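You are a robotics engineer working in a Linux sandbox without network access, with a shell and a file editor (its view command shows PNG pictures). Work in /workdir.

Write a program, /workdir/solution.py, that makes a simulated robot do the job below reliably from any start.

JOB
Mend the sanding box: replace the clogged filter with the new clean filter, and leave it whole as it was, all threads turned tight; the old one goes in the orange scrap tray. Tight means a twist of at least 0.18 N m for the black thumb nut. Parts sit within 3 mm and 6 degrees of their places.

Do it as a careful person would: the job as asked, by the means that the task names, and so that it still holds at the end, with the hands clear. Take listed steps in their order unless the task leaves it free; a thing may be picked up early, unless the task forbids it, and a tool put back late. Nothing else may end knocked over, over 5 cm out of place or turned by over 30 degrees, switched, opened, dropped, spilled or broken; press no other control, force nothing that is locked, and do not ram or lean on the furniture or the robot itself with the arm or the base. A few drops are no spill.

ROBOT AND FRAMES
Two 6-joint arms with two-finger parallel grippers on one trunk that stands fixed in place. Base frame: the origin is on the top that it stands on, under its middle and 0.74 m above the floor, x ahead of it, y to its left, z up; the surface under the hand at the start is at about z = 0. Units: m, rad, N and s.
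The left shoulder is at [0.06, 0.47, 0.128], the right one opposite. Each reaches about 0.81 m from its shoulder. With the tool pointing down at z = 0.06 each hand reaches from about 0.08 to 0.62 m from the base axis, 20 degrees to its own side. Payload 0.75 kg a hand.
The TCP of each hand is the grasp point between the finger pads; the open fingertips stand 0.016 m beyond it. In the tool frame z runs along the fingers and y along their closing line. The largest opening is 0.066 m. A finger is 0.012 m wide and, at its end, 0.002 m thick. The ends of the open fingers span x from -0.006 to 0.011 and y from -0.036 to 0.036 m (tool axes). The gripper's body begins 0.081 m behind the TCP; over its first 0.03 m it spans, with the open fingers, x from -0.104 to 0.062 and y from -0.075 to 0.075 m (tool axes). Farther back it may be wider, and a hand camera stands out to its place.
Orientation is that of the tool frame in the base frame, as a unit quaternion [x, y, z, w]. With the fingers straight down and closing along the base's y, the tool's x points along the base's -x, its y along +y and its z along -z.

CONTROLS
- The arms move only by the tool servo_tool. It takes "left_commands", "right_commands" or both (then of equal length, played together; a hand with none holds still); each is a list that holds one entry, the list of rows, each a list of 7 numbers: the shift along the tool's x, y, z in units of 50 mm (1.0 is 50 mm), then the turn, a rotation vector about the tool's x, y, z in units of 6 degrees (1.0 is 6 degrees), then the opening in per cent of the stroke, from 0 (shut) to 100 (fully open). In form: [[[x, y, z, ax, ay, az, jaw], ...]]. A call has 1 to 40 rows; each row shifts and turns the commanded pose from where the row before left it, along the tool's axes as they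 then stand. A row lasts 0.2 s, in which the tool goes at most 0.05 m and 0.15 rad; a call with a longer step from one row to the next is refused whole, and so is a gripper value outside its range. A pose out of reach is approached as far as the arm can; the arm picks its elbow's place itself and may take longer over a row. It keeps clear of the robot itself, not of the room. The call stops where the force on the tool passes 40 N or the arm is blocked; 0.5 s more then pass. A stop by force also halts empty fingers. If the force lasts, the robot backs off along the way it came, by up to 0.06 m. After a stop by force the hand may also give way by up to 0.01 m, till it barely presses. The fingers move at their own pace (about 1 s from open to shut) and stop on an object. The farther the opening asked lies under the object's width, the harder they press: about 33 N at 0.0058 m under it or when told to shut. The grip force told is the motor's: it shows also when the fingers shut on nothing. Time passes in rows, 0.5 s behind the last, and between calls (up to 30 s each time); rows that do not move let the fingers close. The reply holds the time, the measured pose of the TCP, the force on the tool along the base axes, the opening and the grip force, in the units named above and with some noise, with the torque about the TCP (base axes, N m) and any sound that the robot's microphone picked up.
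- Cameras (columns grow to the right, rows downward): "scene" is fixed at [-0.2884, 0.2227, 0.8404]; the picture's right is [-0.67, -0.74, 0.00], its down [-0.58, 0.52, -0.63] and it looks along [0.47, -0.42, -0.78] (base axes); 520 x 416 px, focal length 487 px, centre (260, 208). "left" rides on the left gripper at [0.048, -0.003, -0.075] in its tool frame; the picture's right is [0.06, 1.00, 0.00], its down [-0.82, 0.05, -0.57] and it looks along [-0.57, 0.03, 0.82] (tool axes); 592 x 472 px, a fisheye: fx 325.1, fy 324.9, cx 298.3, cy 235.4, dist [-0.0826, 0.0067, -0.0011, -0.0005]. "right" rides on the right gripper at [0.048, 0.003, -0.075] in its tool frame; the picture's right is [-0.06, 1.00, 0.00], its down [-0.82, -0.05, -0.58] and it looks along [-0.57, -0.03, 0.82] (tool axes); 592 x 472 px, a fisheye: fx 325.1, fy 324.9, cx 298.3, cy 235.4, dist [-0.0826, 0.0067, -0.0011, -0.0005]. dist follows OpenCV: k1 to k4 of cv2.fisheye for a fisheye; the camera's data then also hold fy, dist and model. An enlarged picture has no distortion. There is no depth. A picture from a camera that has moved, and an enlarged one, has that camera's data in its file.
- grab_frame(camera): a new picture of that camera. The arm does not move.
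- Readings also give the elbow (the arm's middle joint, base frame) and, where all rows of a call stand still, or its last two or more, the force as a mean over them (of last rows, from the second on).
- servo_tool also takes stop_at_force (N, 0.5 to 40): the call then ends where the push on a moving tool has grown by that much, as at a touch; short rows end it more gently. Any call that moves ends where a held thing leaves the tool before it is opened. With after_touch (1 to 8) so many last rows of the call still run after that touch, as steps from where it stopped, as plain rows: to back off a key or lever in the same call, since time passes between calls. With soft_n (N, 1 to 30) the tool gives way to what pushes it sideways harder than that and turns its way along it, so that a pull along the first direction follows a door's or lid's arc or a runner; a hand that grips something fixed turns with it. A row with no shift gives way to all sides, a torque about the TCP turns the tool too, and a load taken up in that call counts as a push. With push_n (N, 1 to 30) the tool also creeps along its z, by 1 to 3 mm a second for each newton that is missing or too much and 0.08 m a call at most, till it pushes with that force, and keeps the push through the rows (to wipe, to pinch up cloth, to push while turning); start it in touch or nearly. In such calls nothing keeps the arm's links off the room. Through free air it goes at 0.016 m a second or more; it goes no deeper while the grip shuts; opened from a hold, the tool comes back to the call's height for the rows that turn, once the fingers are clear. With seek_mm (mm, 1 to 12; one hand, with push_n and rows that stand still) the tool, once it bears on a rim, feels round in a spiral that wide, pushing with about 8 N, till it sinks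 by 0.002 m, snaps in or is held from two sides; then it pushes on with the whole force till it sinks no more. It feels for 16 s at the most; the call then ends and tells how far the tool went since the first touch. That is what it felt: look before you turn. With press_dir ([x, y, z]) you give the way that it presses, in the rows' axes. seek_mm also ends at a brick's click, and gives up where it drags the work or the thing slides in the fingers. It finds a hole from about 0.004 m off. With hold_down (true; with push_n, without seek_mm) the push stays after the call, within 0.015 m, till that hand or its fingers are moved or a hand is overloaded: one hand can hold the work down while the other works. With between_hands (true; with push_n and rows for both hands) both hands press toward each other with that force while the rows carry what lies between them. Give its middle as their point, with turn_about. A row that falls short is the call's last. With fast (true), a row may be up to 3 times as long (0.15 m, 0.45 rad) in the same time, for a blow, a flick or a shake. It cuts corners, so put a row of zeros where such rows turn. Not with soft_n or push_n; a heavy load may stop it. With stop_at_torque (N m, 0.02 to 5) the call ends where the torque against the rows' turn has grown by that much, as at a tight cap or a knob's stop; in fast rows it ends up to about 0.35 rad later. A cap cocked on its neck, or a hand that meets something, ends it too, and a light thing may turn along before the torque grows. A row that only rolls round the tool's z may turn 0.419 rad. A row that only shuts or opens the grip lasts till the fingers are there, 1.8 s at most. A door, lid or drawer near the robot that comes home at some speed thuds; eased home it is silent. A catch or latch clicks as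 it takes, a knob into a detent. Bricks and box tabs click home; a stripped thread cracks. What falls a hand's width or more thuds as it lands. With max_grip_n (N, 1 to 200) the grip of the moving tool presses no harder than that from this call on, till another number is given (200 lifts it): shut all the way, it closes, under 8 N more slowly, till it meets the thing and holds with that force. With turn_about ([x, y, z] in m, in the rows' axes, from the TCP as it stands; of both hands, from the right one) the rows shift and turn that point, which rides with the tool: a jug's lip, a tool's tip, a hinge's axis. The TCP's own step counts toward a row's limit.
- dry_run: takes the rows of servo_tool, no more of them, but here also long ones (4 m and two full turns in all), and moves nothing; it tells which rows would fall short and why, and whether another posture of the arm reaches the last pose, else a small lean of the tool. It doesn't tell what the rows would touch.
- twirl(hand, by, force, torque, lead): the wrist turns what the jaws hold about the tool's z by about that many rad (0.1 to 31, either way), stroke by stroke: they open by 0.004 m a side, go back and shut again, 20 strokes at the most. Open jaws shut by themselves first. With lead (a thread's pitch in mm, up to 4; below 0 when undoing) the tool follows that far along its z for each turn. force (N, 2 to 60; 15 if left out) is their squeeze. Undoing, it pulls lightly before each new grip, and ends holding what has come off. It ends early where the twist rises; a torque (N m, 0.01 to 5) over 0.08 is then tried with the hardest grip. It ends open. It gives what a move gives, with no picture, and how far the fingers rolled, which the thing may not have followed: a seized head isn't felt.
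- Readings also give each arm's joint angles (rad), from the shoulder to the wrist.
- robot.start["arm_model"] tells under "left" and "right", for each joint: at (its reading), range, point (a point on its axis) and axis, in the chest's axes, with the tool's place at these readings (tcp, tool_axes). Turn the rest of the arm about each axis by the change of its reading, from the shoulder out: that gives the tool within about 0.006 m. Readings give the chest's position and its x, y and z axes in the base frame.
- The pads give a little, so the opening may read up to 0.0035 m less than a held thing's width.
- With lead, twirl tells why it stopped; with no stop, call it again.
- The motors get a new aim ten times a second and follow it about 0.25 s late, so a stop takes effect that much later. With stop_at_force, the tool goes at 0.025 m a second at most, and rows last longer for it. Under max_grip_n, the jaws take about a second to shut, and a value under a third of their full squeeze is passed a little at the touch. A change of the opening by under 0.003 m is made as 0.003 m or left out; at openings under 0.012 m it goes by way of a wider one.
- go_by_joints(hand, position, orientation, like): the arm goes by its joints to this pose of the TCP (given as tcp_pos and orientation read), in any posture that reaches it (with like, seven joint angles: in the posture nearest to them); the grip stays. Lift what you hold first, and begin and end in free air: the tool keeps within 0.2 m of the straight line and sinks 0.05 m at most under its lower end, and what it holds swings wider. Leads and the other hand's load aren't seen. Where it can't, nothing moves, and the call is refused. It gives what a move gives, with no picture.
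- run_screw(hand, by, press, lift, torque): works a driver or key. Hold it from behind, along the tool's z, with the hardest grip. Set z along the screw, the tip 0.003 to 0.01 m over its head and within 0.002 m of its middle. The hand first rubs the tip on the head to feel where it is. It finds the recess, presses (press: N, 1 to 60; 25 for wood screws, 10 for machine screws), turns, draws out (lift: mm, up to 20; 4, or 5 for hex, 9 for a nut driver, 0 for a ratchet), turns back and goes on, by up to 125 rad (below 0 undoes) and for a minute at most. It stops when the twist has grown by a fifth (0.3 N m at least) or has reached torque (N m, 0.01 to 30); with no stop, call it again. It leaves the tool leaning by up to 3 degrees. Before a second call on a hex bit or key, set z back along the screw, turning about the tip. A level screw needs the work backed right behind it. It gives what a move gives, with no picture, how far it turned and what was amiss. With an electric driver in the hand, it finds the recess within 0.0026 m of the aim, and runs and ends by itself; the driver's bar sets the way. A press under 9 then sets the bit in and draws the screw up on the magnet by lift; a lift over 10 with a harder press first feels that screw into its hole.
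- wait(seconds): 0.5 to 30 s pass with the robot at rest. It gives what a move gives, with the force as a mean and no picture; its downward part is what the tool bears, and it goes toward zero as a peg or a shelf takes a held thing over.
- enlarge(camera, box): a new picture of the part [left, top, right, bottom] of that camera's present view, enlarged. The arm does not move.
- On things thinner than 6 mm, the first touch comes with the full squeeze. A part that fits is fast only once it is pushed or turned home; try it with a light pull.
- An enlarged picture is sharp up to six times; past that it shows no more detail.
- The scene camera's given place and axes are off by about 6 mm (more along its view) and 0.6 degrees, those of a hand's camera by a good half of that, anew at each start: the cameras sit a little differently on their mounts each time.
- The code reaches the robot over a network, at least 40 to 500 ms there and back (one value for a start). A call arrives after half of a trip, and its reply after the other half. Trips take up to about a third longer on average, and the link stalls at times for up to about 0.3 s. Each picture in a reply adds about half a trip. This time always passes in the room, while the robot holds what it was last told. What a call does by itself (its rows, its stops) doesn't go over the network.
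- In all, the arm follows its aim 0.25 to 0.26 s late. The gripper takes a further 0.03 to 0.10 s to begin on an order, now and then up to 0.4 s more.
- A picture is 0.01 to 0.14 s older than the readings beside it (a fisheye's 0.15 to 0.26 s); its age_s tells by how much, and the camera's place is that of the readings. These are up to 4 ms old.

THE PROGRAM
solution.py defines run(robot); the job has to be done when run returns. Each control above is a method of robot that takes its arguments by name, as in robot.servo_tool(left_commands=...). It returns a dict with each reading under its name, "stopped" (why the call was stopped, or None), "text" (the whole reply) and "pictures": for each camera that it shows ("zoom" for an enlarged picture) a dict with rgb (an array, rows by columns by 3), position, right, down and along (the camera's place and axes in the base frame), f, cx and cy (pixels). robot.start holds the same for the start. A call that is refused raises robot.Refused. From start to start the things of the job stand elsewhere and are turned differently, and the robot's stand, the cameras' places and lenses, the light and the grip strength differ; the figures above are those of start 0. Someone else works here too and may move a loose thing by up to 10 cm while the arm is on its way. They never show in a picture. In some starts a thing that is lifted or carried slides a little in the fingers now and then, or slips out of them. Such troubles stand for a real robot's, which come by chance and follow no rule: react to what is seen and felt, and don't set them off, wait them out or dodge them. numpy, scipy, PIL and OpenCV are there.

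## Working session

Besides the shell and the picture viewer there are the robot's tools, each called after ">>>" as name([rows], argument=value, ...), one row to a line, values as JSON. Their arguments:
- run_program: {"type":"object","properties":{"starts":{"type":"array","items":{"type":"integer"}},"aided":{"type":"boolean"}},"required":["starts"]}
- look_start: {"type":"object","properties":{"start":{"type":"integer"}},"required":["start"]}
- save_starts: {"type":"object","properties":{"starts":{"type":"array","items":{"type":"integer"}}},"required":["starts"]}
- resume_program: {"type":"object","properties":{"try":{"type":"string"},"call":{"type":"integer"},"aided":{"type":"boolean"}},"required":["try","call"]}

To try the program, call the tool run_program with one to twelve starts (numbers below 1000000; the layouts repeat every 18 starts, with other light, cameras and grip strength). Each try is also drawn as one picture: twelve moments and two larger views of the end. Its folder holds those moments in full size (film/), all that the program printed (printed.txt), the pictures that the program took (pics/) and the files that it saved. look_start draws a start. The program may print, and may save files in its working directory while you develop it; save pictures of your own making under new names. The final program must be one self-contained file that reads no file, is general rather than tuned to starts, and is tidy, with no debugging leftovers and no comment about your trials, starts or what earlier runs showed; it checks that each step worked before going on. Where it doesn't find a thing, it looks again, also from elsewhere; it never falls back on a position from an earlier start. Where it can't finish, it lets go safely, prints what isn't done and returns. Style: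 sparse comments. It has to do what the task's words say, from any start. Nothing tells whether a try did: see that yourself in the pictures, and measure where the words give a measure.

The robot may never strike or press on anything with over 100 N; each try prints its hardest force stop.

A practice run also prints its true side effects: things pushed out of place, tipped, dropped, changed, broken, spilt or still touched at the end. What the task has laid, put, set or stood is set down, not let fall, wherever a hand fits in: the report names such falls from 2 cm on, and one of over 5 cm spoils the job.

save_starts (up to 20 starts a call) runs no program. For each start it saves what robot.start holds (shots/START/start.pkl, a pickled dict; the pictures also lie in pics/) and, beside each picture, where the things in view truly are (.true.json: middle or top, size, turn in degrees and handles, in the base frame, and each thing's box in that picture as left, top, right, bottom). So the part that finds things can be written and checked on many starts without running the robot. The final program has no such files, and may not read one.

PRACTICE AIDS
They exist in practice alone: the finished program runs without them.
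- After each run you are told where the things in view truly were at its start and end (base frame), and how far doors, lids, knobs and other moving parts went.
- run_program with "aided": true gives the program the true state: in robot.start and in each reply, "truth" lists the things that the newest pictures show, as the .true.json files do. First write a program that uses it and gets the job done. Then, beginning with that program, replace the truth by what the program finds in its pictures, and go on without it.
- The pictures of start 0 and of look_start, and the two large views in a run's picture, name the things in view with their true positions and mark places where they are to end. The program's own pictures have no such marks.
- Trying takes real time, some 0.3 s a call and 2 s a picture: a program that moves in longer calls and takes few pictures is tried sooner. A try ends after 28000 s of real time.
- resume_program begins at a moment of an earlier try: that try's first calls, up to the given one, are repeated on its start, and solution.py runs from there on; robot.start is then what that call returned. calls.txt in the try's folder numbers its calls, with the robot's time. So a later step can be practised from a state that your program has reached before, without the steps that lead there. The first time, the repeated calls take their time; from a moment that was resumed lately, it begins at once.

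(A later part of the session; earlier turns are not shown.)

View /tmp/m.png

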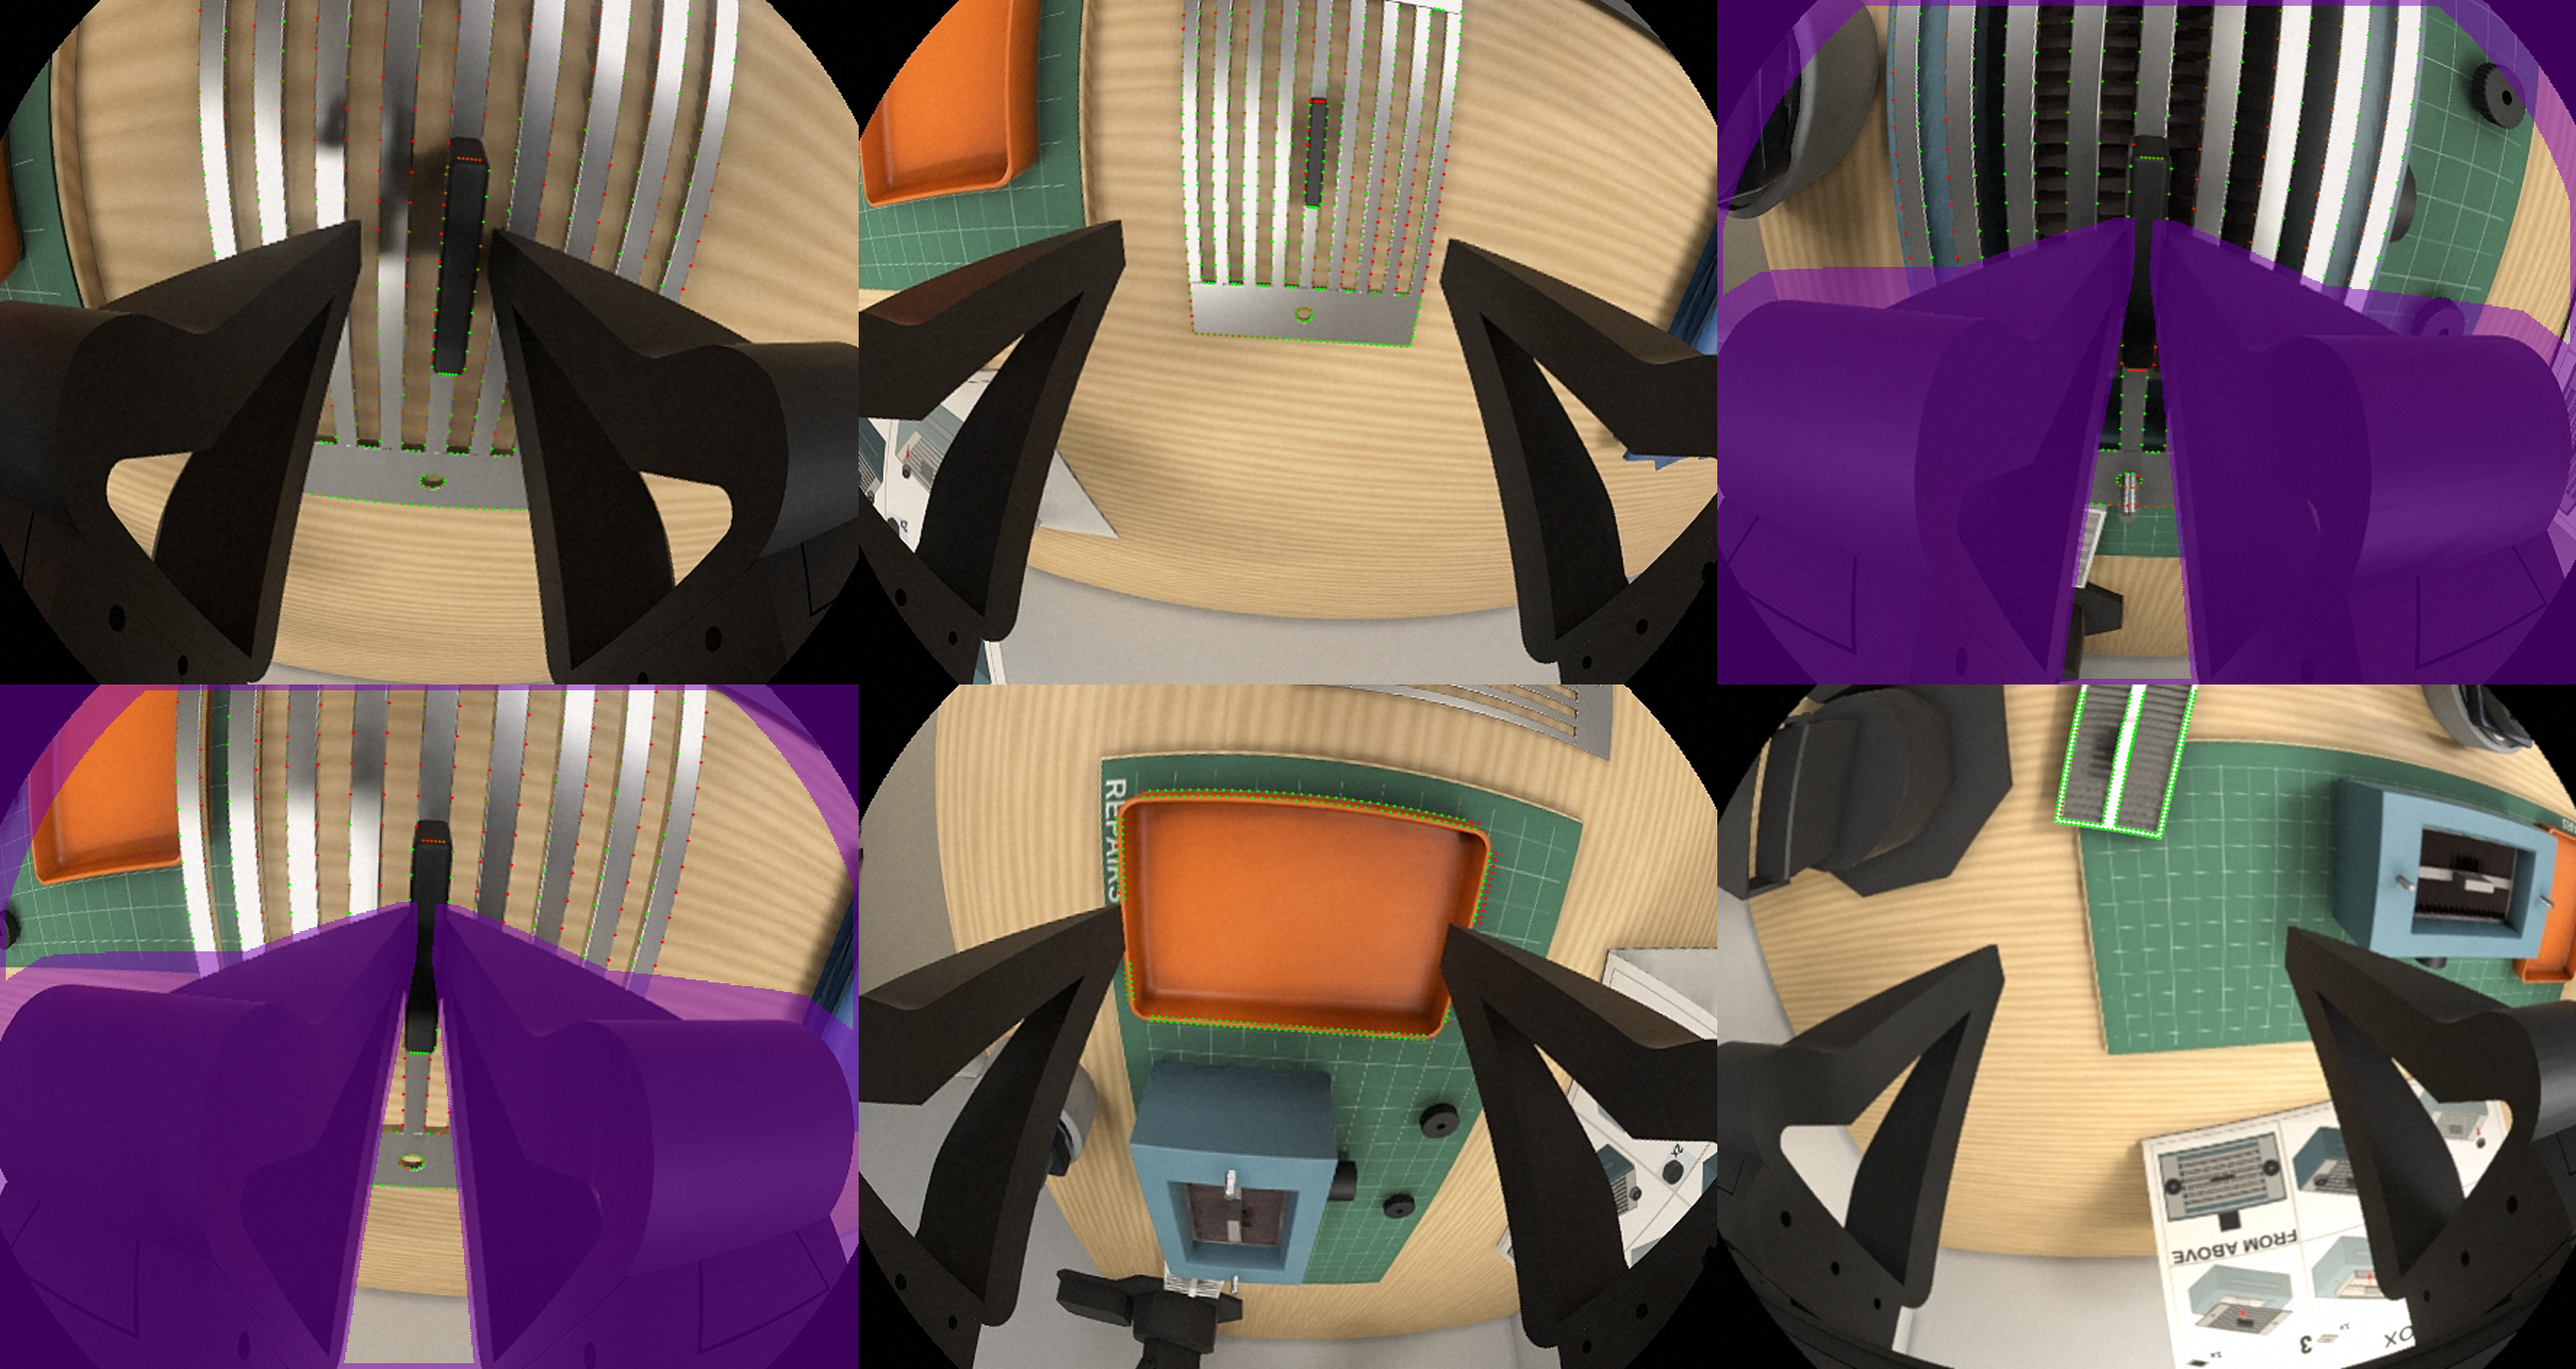

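```bash
cd /workdir; ls; cat mk.sh; cat src/a_geom.py src/b_vision.py
```

```text
__pycache__
dev
mk.sh
mont.py
pics
runs
shots
solution.py
src
start0
#!/bin/bash
cd /workdir; cat src/a_geom.py src/b_vision.py src/c_shapes.py src/d_arm.py "$@" src/z_dev.py > solution.py; python3 -m py_compile solution.py
"""Replaces the filter of the sanding box.

Each hand camera is calibrated on its own fingers. Edge models of the parts, fitted to its pictures, give
the tool's true pose, and the arm is then brought to its aim joint by joint, through the joints' friction.
"""
from itertools import combinations

import cv2
import numpy as np
from scipy.spatial.transform import Rotation

MM = 1e-3
DEG = np.pi / 180


class Trouble(Exception):
    pass


# ---------------------------------------------------------------- poses

def pose(R=None, p=(0, 0, 0)):
    T = np.eye(4)
    if R is not None:
        T[:3, :3] = R
    T[:3, 3] = p
    return T


def shift(x=0.0, y=0.0, z=0.0):
    return pose(p=(x, y, z))


def inv(T):
    return pose(T[:3, :3].T, -T[:3, :3].T @ T[:3, 3])


def apply(T, P):
    return np.asarray(P) @ T[:3, :3].T + T[:3, 3]


def turn(v):
    return Rotation.from_rotvec(v).as_matrix()


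def turn_of(R):
    return Rotation.from_matrix(R).as_rotvec()


def from_vector(v):
    return pose(turn(v[3:]), v[:3])


def to_vector(T):
    return np.r_[T[:3, 3], turn_of(T[:3, :3])]


def gap(A, B):
    """Shift and turn from A to B, both in the base axes."""
    return np.r_[B[:3, 3] - A[:3, 3], turn_of(B[:3, :3] @ A[:3, :3].T)]


def moved(T, d):
    return pose(turn(d[3:]) @ T[:3, :3], T[:3, 3] + d[:3])


def level(p, yaw):
    return pose(turn([0, 0, yaw]), p)


def downward(p, yaw):
    """A tool pose with the fingers straight down and the camera looking along yaw."""
    return pose(turn([0, 0, yaw]) @ np.diag([-1.0, 1, -1]), p)


def yaw_of(T):
    return np.arctan2(T[1, 0] - T[0, 1], T[0, 0] + T[1, 1])


def heading(tool):
    return np.arctan2(-tool[1, 0], -tool[0, 0])


def tilt_of(T):
    return np.arccos(min(1.0, abs(T[2, 2])))


def wrap(a, period=2 * np.pi):
    return (a + period / 2) % period - period / 2


norm = np.linalg.norm


# ---------------------------------------------------------------- pictures and edge fitting

class View:
    def __init__(self, picture):
        self.rgb = picture['rgb']
        self.h, self.w = self.rgb.shape[:2]
        self.f = np.array([picture['f'], picture.get('fy', picture['f'])])
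        self.c = np.array([picture['cx'], picture['cy']], float)
        self.dist = picture['dist'] if picture.get('model') == 'fisheye' else None
        axes = np.array([picture['right'], picture['down'], picture['along']]).T
        self.camera = pose(Rotation.from_matrix(axes).as_matrix(), picture['position'])
        self.smooth = cv2.GaussianBlur(self.rgb.astype(np.float32), (0, 0), 0.7)
        self.free = np.zeros((self.h, self.w), np.uint8)
        self.free[4:-4, 4:-4] = 1
        if self.dist is not None:
            rows, cols = np.ogrid[:self.h, :self.w]
            self.free[np.hypot(cols - self.c[0], rows - self.c[1]) > 305] = 0

    def bend(self, t):
        k, s = self.dist, t * t
        return 1 + s * (k[0] + s * (k[1] + s * (k[2] + s * k[3])))

    def project(self, P):
        if self.dist is None:
            return P[..., :2] / np.maximum(P[..., 2:], MM) * self.f + self.c
        r = np.hypot(P[..., 0], P[..., 1]) + 1e-9
        t = np.minimum(np.arctan2(r, P[..., 2]), 1.5)
        return P[..., :2] * (t * self.bend(t) / r)[..., None] * self.f + self.c

    def sample(self, uv, image=None):
        uv = uv.astype(np.float32)
        return cv2.remap(self.smooth if image is None else image, uv[..., 0], uv[..., 1], cv2.INTER_LINEAR,
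                         borderMode=cv2.BORDER_REPLICATE)

    def shows(self, uv):
        ij = np.clip(uv, 0, [self.w - 1, self.h - 1]).astype(int)
        return self.free[ij[..., 1], ij[..., 0]] > 0

    def from_above(self, centre, half, res):
        """The level plane through centre as a picture whose columns run along x and rows along y."""
        steps = np.arange(-round(half / res), round(half / res) + 1) * res
        X, Y = np.meshgrid(steps, steps)
        uv = self.project(apply(inv(self.camera), np.stack([X, Y, 0 * X], -1) + centre))
        return self.sample(uv), self.shows(uv)


class Shape:
    """Edge samples (place, direction, inner side, 1 if brighter inside, -1 if darker, 0 if unknown) and blocks."""

    def __init__(self, edges, blocks=()):
        self.edges = np.vstack(edges)
        self.blocks = np.array(blocks).reshape(-1, 2, 3)

    def __add__(self, other):
        return Shape([self.edges, other.edges], np.vstack([self.blocks, other.blocks]))

    def shifted(self, *by):
        edges = self.edges.copy()
        edges[:, :3] += by
        return Shape([edges], self.blocks + by)


def line(a, b, inward, sign=0, step=3.0, trim=1.5):
    a, b = np.array(a, float), np.array(b, float)
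    length = norm(b - a)
    d = (b - a) / length
    along = np.linspace(trim, length - trim, max(2, round(length / step)))
    return np.array([[*((a + t * d) * MM), *d, *inward, sign] for t in along])


def rectangle(x, y, z, sign=0, step=3.0, trim=2.0):
    return np.vstack([line((-x, s * y, z), (x, s * y, z), (0, -s, 0), sign, step, trim) for s in (1, -1)]
                     + [line((s * x, -y, z), (s * x, y, z), (-s, 0, 0), sign, step, trim) for s in (1, -1)])


def circle(centre, radius, sign, count):
    a = (np.arange(count) + 0.5) * 2 * np.pi / count
    u = np.c_[np.cos(a), np.sin(a), 0 * a]
    return np.c_[(np.array(centre) + radius * u) * MM, -u[:, 1], u[:, 0], 0 * a, -u, np.full(count, sign)]


def block(x0, x1, y0, y1, z0, z1):
    return np.array([[x0, y0, z0], [x1, y1, z1]]) * MM


def hidden(P, eye, blocks, margin):
    if len(blocks) == 0:
        return np.zeros(len(P), bool)
    d = eye - P
    d = np.where(np.abs(d) < 1e-9, 1e-9, d)[:, None]
    a, b = (blocks[:, 0] - margin - P[:, None]) / d, (blocks[:, 1] + margin - P[:, None]) / d
    enter, leave = np.minimum(a, b).max(2), np.maximum(a, b).min(2)
    return ((leave > np.maximum(enter, 0) + 0.004) & (enter < 1)).any(1)


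def visible_edges(view, shape, T, others):
    """The samples in sight with the shape at T in the camera's frame, their pixels and their inward normals."""
    E = shape.edges
    P = apply(T, E[:, :3])
    uv = view.project(P)
    ok = view.shows(uv) & (P[:, 2] > 0.01) & ~hidden(E[:, :3], inv(T)[:3, 3], shape.blocks, -0.2 * MM)
    for other, U in others:
        ok &= ~hidden(apply(inv(U), P), inv(U)[:3, 3], other.blocks, 1.5 * MM)
    E, P, uv = E[ok], P[ok], uv[ok]
    t = view.project(P + E[:, 3:6] @ T[:3, :3].T * 1e-4) - uv
    n = np.c_[-t[:, 1], t[:, 0]] / (norm(t, axis=1)[:, None] + 1e-12)
    inner = view.project(P + E[:, 6:9] @ T[:3, :3].T * 1e-4) - uv
    return E, P, uv, n * np.where((n * inner).sum(1) < 0, -1, 1)[:, None]


def nearest_edges(view, uv, n, sign, reach):
    s = np.arange(-reach - 1, reach + 1.01, 0.5)
    across = uv[:, None] + n[:, None] * s[None, :, None]
    along = np.c_[-n[:, 1], n[:, 0]][:, None]
    profile = sum(view.sample(across + along * k) for k in (-1.2, 0, 1.2)) / 3
    g, s = profile[:, 2:] - profile[:, :-2], s[1:-1]
    m = np.where(sign[:, None] == 0, np.sqrt((g ** 2).mean(2)), np.maximum(g.mean(2) * sign[:, None], 0))
    peak = (m[:, 1:-1] >= m[:, :-2]) & (m[:, 1:-1] > m[:, 2:])
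    k = (peak * np.sqrt(m[:, 1:-1]) * np.exp(-0.5 * (s[1:-1] / reach) ** 2)).argmax(1) + 1
    i = np.arange(len(m))
    a, b, c, found = m[i, k - 1], m[i, k], m[i, k + 1], peak[i, k - 1]
    return s[k] + 0.25 * (a - c) / np.minimum(a - 2 * b + c, -1e-6) * found, b * found


class Fit:
    def __init__(self, T, share=0.0, count=0):
        self.T, self.share, self.count = T, share, count
        self.merit = share * share * count


def fit(view, shape, prior, sigma, reaches=(10, 8, 6, 4, 3, 2, 2), start=None, pivot=None, others=(), contrast=6.0):
    """Fits a shape's pose in the camera's frame; sigma is the prior's spread along and about the pivot's axes."""
    pivot = prior if pivot is None else pivot
    back, sigma = inv(pivot), np.asarray(sigma, float)
    T = prior if start is None else start
    for reach in reaches:
        E, P, uv, n = visible_edges(view, shape, T, others)
        if len(E) < 10:
            return Fit(T)
        off, strength = nearest_edges(view, uv, n, E[:, 9], reach)
        trust = strength ** 2 / (strength ** 2 + contrast ** 2)
        g = np.stack([((view.project(P + d * 1e-5) - uv) * n).sum(1) / 1e-5 for d in pivot[:3, :3].T], 1)
        J = np.c_[g, np.cross(apply(back, P), g)]
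        x, dx = to_vector(back @ T @ inv(prior) @ pivot), np.zeros(6)
        for width in (reach / 2, reach / 3, reach / 5):
            w = trust / (1 + ((off - J @ dx) / width) ** 2) ** 1.5 / max(1, reach / 2) ** 2
            dx = np.linalg.solve(J.T @ (J * w[:, None]) + np.diag(sigma ** -2), J.T @ (w * off) - x / sigma ** 2)
        T = pivot @ from_vector(dx) @ back @ T
    agree = trust * np.exp(-(off - J @ dx) ** 2)
    view.marks = (uv, agree)  #dev
    return Fit(T, agree.mean(), len(E))


def candidates(view, shape, centre, radius, yaws, heights=(0.0,), count=8, res=1.25 * MM):
    """Level poses within radius of centre at which the shape's top edges match the picture best."""
    E = shape.edges[(np.abs(shape.edges[:, 2]) < 2 * MM) & (np.abs(shape.edges[:, 5]) < 0.1)]
    half = round(norm(E[:, :2], axis=1).max() / res) + 1
    stencils = []
    for yaw in yaws:
        R = turn([0, 0, yaw])[:2, :2]
        ij, n = np.round(E[:, :2] @ R.T / res).astype(int) + half, E[:, 6:8] @ R.T
        doubled = np.c_[n[:, 0] ** 2 - n[:, 1] ** 2, 2 * n[:, 0] * n[:, 1]]
        stencil = np.zeros((2 * half + 1, 2 * half + 1, 4), np.float32)
        np.add.at(stencil, (ij[:, 1], ij[:, 0]), np.c_[n * E[:, 9:], doubled * (E[:, 9:] == 0)])
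        stencils.append(stencil)
    peaks = []
    for dz in heights:
        middle = np.asarray(centre) + [0, 0, dz]
        image, shown = view.from_above(middle, radius + half * res, res)
        gx, gy = (cv2.Sobel(image, cv2.CV_32F, *d) / 8 for d in ((1, 0), (0, 1)))
        lx, ly = gx.mean(2), gy.mean(2)
        size, power = np.hypot(lx, ly) + 5, (gx ** 2 + gy ** 2).mean(2) + 16
        field = np.dstack([lx / size, ly / size, (gx ** 2 - gy ** 2).mean(2) / power, 2 * (gx * gy).mean(2) / power])
        field = cv2.GaussianBlur((field * shown[..., None]).astype(np.float32), (0, 0), 1.0)
        for yaw, stencil in zip(yaws, stencils):
            score = cv2.matchTemplate(field, stencil, cv2.TM_CCORR)
            rows, cols = np.nonzero(score >= cv2.dilate(score, np.ones((7, 7), np.uint8)))
            for k in np.argsort(-score[rows, cols])[:4]:
                xy = (np.array([cols[k], rows[k]]) - score.shape[0] // 2) * res
                peaks.append((score[rows[k], cols[k]], middle + [*xy, 0], yaw))
    best = []
    for _, p, yaw in sorted(peaks, key=lambda peak: -peak[0]):
        if all(norm(p - q) > 6 * MM or abs(wrap(yaw - a, np.pi)) > 8 * DEG for q, a in best):
            best.append((p, yaw))
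            if len(best) == count:
                break
    return [level(p, yaw) for p, yaw in best]


def search(view, shape, centre, radius, yaws, heights=(0.0,), lean=0.06, **options):
    """The best fit among the candidates."""
    sigma = [0.01, 0.01, max(0.002, np.ptp(heights)), lean, lean, 0.1]
    fits = [fit(view, shape, inv(view.camera) @ T, sigma, (8, 6, 6, 4, 4, 3, 2, 2), **options)
            for T in candidates(view, shape, centre, radius, yaws, heights)]
    return max(fits, key=lambda f: f.merit)
```

```bash
cd /workdir; cat src/c_shapes.py src/d_arm.py src/z_dev.py src/e_job.py
```

```text
# ---------------------------------------------------------------- the parts, in mm

BOX_HEIGHT = 74 * MM
POCKET = 21.5 * MM  # from the top of the box down to the frame of a seated filter
STUD_X, STUD_HEIGHT = 78 * MM, 17.5 * MM
NUT_HEIGHT = 15 * MM
PLATE = 3 * MM


def grille_shape():
    """Origin: the middle of the plate's upper face."""
    edges = []
    slats = 12.25 * np.arange(-4, 5)
    for s in (1, -1):
        edges += [line((-64, y + 3 * s, 0), (64, y + 3 * s, 0), (0, -s, 0), 1, 6, 3) for y in slats]
        edges += [line((64 * s, y + 3, 0), (64 * s, y + 9.25, 0), (s, 0, 0), 1, 2) for y in slats[:-1]]
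        edges += [line((92 * s, -52, 0), (92 * s, 52, 0), (-s, 0, 0))]
        edges += [line((64 * s, 52 * t, 0), (92 * s, 52 * t, 0), (0, -t, 0), 0, 4) for t in (1, -1)]
        edges += [circle((78 * s, 0, 0), 3.7, 0, 12), line((20 * s, -3, 17.5), (20 * s, 3, 17.5), (-s, 0, 0), 0, 1),
                  line((-20, 3 * s, 17.5), (20, 3 * s, 17.5), (0, -s, 0), 0, 4)]
    blocks = [block(-64, 64, y - 3, y + 3, -3, 0) for y in slats]
    return Shape(edges, blocks + [block(64, 92, -52, 52, -3, 0), block(-92, -64, -52, 52, -3, 0),
                                  block(-20, 20, -3, 3, 0, 17.5)])


def nut_shape():
    """Origin: the middle of the upper face."""
    return Shape([circle((0, 0, 0), 13.6, 0, 48), circle((0, 0, 0), 3.3, -1, 24), circle((0, 0, -11.4), 13.7, -1, 48)],
                 [block(-a, a, -b, b, -11.4, 0) for a, b in ((13, 5), (5, 13), (10, 10))])


def filter_shape():
    """Origin: the middle of the frame's upper face."""
    edges = [rectangle(59, 34.9, 0, 1)]
    for s in (1, -1):
        edges += [line((-56, 32 * s, 0), (56, 32 * s, 0), (0, s, 0), 1),
                  line((-56, 4 * s, 0), (56, 4 * s, 0), (0, -s, 0), 1),
                  line((-15, 4 * s, 18), (15, 4 * s, 18), (0, -s, 0), 1)]
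        edges += [line((56.1 * s, 4 * t, 0), (56.1 * s, 32 * t, 0), (s, 0, 0), 1) for t in (1, -1)]
    return Shape(edges, [block(-59, 59, -35, 35, -20.5, 0), block(-16, 16, -4, 4, 0, 18)])


def stud_shape():
    """Origin: the middle of the tip."""
    return Shape([circle((0, 0, 0), 1.95, 1, 12)])


def box_shape():
    """Origin: the middle of the upper face."""
    walls = [block(60, 94, -56, 56, -74, -2), block(-94, -60, -56, 56, -74, -2),
             block(-94, 94, 36, 56, -74, -2), block(-94, 94, -56, -36, -74, -2)]
    body = Shape([rectangle(94, 56, 0), rectangle(62.5, 38.7, 0, -1, 4)], walls)
    return body + STUD.shifted(STUD_X, 0, STUD_HEIGHT) + STUD.shifted(-STUD_X, 0, STUD_HEIGHT)


def tray_shape():
    """Origin: the middle of the rim's upper face."""
    return Shape([rectangle(85, 60, 0, 0, 4, 12), rectangle(82, 57, 0, 0, 4, 10)])


def finger_shape(opening):
    """The outline that the hand's camera sees, in the tool's frame."""
    edges, y = [], opening / 2 / MM - 0.1
    for s in (1, -1):
        edges += [line((8.68, s * y, 16), (-1.13, s * y, 16), (0, s, 0), -1, 2, 2),
                  line((-1.13, s * y, 16), (-19.35, s * (y + 5.1), -34), (0, s, 0), -1, 1.8, 2),
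                  line((8.68, s * (y + 2.14), 16), (14.66, s * (y + 15.25), -14), (0, 0, -1), -1, 1.4)]
    return Shape(edges)


FINGER_HULLS = ([(8.7, 0, 16), (-1.1, 0, 16), (8.7, 2.1, 16), (-32, 8.6, -68), (19, 24, -34), (19, 5, -34)],
                [(21, 5, -30), (21, 45, -30), (-32, 8.6, -68), (-32, 60, -68), (21, 5, -68), (21, 70, -68)])
STUD = stud_shape()
GRILLE, NUT, FILTER, BOX, TRAY = grille_shape(), nut_shape(), filter_shape(), box_shape(), tray_shape()


# ---------------------------------------------------------------- an arm and its camera

JOINTS = [0, 1, 3, 4, 5, 6]
FRICTION = np.array([1.5, 17, 6.5, 2.5, 2.5, 2.0]) * 1e-3  # rad by which each joint trails its command
STROKE = 0.066


class Arm:
    def __init__(self, robot, name):
        self.robot, self.name, self.side = robot, name, 1 if name == 'left' else -1
        model = robot.start['arm_model'][name]
        chest = pose(np.array(robot.start['chest axes']).T, robot.start['chest position'])
        self.home = np.array(model['at'])[JOINTS]
        self.limits = np.array(model['range'])[JOINTS]
        self.points = apply(chest, np.array(model['point'])[JOINTS])
        axes = np.array(model['axis'])[JOINTS] @ chest[:3, :3].T
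        self.axes = axes / norm(axes, axis=1)[:, None]
        tool = chest @ pose(np.array(model['tool_axes']).T, model['tcp'])
        self.home_tool = pose(Rotation.from_matrix(tool[:3, :3]).as_matrix(), tool[:3, 3])
        self.shoulder = self.points[1]
        along = np.array([-0.5736, 0.0342 * self.side, 0.8184])
        right = np.array([0.0598 * self.side, 0.9982, 0])
        axes = Rotation.from_matrix(np.array([right, np.cross(along, right), along]).T).as_matrix()
        self.given_mount = self.mount = pose(axes, [0.048, -0.003 * self.side, -0.075])
        self.error = np.zeros(6)  # from the tool as it is read to the tool as it truly stands
        self.lead = np.zeros(6)  # of the joints' commands over their readings
        self.jaw = STROKE
        self.take(robot.start)

    def forward(self, q):
        T, columns = np.eye(4), []
        for axis, point, angle in zip(self.axes, self.points, q - self.home):
            columns.append((T[:3, :3] @ axis, apply(T, point)))
            R = turn(axis * angle)
            T = T @ pose(R, point - R @ point)
        T = T @ self.home_tool
        return T, np.array([np.r_[np.cross(a, T[:3, 3] - p), a] for a, p in columns]).T

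    def solve(self, target, q):
        for _ in range(40):
            T, J = self.forward(q)
            miss = gap(T, target)
            if np.abs(miss).max() < 1e-6:
                break
            step = np.linalg.solve(J.T @ J + 1e-5 * np.eye(6), J.T @ miss)
            q = q + step * min(1, 0.3 / np.abs(step).max())
        return q

    def take(self, reply):
        self.reply = reply
        get = lambda key: reply[f'{self.name}_{key}']
        self.read = pose(Rotation.from_quat(get('orientation')).as_matrix(), get('tcp_pos'))
        self.q = self.solve(self.read, np.array(get('joint angles'))[JOINTS])
        self.opening, self.force = get('opening'), np.array(get('wrist_force'))

    @property
    def tool(self):
        return moved(self.read, self.error)

    def rows(self, path, pace):
        rows = []
        for A, B in zip(path, path[1:]):
            d, r = B[:3, 3] - A[:3, 3], turn_of(A[:3, :3].T @ B[:3, :3])
            count = int(max(1, np.ceil(norm(d) / pace), np.ceil(norm(r) / min(0.14, 8 * pace))))
            for i in range(count):
                R = A[:3, :3] @ turn(r * i / count)
                rows.append([*(R.T @ d / count / 0.05), *(r / count / (6 * DEG))])
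        return rows

    def send(self, rows, **options):
        before = self.q
        jaw = float(np.clip(100 * self.jaw / STROKE, 0, 100))
        rows = [[float(v) for v in row] + [jaw] for row in rows]
        for i in range(0, len(rows), 40):
            self.take(self.robot.servo_tool(**{self.name + '_commands': [rows[i:i + 40]]}, **options))
            if self.reply['stopped']:
                note(self.name, 'stopped', self.reply['stopped'])  #dev
                break
        return self.q - before

    def wrist(self, target):
        """The roll joint's angle at a pose with the fingers down."""
        x, y = target[:2, 3] - self.shoulder[:2]
        return self.side * wrap(heading(target) - np.arctan2(y, x))

    def joints(self, target):
        aim = moved(target, -self.error)
        x, y = aim[:2, 3] - self.shoulder[:2]
        return self.solve(aim, np.r_[-self.side * np.arctan2(y, x), self.q[1:5], self.wrist(aim)])

    def step(self, target, pace=0.02, free=True, **options):
        """One move towards a true tool pose, each joint's command leading by its friction."""
        aim = self.joints(target)
        way = aim - self.q
        moving = np.abs(way) > 0.6e-3
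        lead = np.where(moving, np.sign(way) * FRICTION, np.clip(self.lead, -0.7 * FRICTION, 0.7 * FRICTION))
        lead = np.where(moving & (self.lead * np.sign(way) > FRICTION) & free, self.lead, lead)
        path = [self.forward(q)[0] for q in (self.q + self.lead, self.q + lead, aim + lead)]
        if abs(way[5]) > 1.5:
            middle = self.forward((self.q + aim) / 2 + lead)[0]
            path.insert(2, pose(middle[:3, :3], (path[1][:3, 3] + path[2][:3, 3]) / 2))
        elif norm(gap(path[1], path[2])[:3]) < 0.004:
            del path[1]
        went = self.send(self.rows(path, pace), **options)
        self.lead = lead + way - went
        if self.reply['stopped']:
            self.lead = np.zeros(6)
        elif free:
            self.lead = np.where(moving & (went * np.sign(way) > 1e-3), np.sign(way) * FRICTION, self.lead)
            self.lead = np.clip(self.lead, -FRICTION - 0.004, FRICTION + 0.004)
        trace(self, 'step', target)  #dev

    def off(self, target):
        d = gap(self.tool, target)
        return norm(d[:2]), abs(d[2]), norm(d[3:])

    def settle(self, target, across=0.5 * MM, height=1.2 * MM, angle=0.5 * DEG, tries=10, pace=0.02):
        for _ in range(tries):
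            if all(np.less(self.off(target), (across, height, angle))):
                return True
            self.step(target, pace)
        return all(np.less(self.off(target), (across, height, angle)))

    def grip(self, opening, **options):
        self.jaw = opening
        self.lead = self.lead - self.send([[0] * 6], **options)

    def roll(self, angle, pace=0.415, **options):
        """Rolls the wrist; a positive angle drives a right-hand thread in."""
        count = int(np.ceil(abs(angle) / pace))
        went = self.send([[0, 0, 0, 0, 0, angle / count / (6 * DEG)]] * count, **options)
        self.lead = self.lead - went
        self.lead[5] -= self.side * angle
        if self.reply['stopped']:
            self.lead = np.zeros(6)
        return -self.side * went[5]

    def picture(self):
        view = View(self.robot.grab_frame(camera=self.name)['pictures'][self.name])
        view.read = view.camera @ inv(self.given_mount)
        view.camera = moved(view.read, self.error) @ self.mount
        keep(self, view)  #dev
        return view

    def look(self):
        view = self.picture()
        fingers = np.zeros_like(view.free)
        t = np.linspace(0, 1, 6)[:, None]
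        for s in (1, -1):
            for hull in FINGER_HULLS:
                P = apply(inv(self.mount), (np.array(hull) * MM + [0, self.opening / 2, 0]) * [1, s, 1])
                for corners in combinations(P, 3):
                    rim = np.vstack([a + (b - a) * t for a, b in zip(corners, corners[1:] + corners[:1])])
                    cv2.fillPoly(fingers, [np.round(view.project(rim)).astype(np.int32)], 1)
        view.free[cv2.dilate(fingers, np.ones((7, 7), np.uint8)) > 0] = 0
        return view

    def calibrate(self):
        """Finds the camera's true place on the hand from the outline of the open fingers."""
        view, shape = self.picture(), finger_shape(self.opening)
        prior = inv(self.given_mount)
        sigma = [0.004, 0.004, 0.008, 0.005, 0.005, 0.005]
        starts = [shift(x, y, z) @ prior for x in (-0.004, 0, 0.004) for y in (-0.004, 0, 0.004)
                  for z in (-0.008, 0, 0.008)]
        best = max((fit(view, shape, prior, sigma, (14, 10, 6, 4, 2, 2), start, np.eye(4)) for start in starts),
                   key=lambda f: f.merit)
        note(self.name, 'mount', best.share, best.count, to_vector(prior @ inv(best.T)) * UNITS)  #dev
        if best.share > 0.85:
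            self.mount = inv(best.T)
        return best.share > 0.85

    def learn(self, view, found, place):
        """Takes the tool's true pose from a fit of a thing whose place is known."""
        view.camera = place @ inv(found.T)
        self.error = gap(view.read, view.camera @ inv(self.mount))


import pickle
np.set_printoptions(precision=2, suppress=True, linewidth=200)
UNITS = np.array([1e3, 1e3, 1e3, 57.3, 57.3, 57.3])
LOG = []
DEV = dict(n=0)
def note(*a):
    with open('notes.txt', 'a') as f:
        print('%d %.0f' % (DEV['n'], DEV.get('t', 0)), *[round(float(x), 2) if isinstance(x, (float, np.floating)) else x for x in a], file=f)
def trace(arm, what, target):
    with open('trace.txt', 'a') as f:
        print(DEV['n'], arm.reply.get('clock'), arm.name[0], what, arm.tool[:3, 3] * 1e3, 'miss', -gap(arm.tool, target) * UNITS, 'lead', (arm.lead * 1e3).round(0), 'F', arm.force, 'op %.1f' % (arm.opening * 1e3), file=f)
def keep(arm, view):
    LOG.append(dict(call=DEV['n'], n=arm.name, mount=arm.mount.copy(), error=arm.error.copy(), op=arm.opening, read=view.read, camera=view.camera, tag=DEV.get('tag'), truth=DEV.get('truth')))
class Spy:
    def __init__(s, robot):
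        s.robot = robot; s.start = robot.start; s.Refused = robot.Refused
    def __getattr__(s, name):
        def call(**k):
            r = getattr(s.robot, name)(**k); DEV['n'] += 1
            DEV['t'] = r.get('clock', DEV.get('t', 0))
            if 'truth' in r: DEV['truth'] = r['truth']
            return r
        return call
def truth(name):
    return [(t['centre'], t['yaw'], t['tilt']) for t in DEV['truth'] if t['name'] == name]
def run(robot):
    try:
        main(Spy(robot))
    finally:
        pickle.dump(LOG, open('log.pkl', 'wb'))


# ---------------------------------------------------------------- the job

class Part:
    def __init__(self, name, shape, height, width=None, reach=None, round=False):
        self.name, self.shape, self.round = name, shape, round
        self.height = height  # of its origin over its foot
        self.width = width  # the opening that holds it
        self.reach = reach  # height of the TCP over its origin in a grip
        self.place = None
        self.held = None  # its pose in the tool's frame
        self.others = lambda: []


class Job:
    def __init__(self, robot):
        self.robot = robot
        self.left, self.right = self.arms = Arm(robot, 'left'), Arm(robot, 'right')
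        self.box = Part('box', BOX, BOX_HEIGHT)
        self.grille = Part('grille', GRILLE, PLATE, 5.3 * MM, 19.5 * MM)
        self.old, self.new = (Part(name, FILTER, 20.5 * MM, 7.3 * MM, 19.5 * MM) for name in ('old', 'new'))
        self.tray = Part('tray', TRAY, 25 * MM)
        self.nuts = {arm: Part('nut', NUT, NUT_HEIGHT, 27.3 * MM, 6.5 * MM, True) for arm in self.arms}
```

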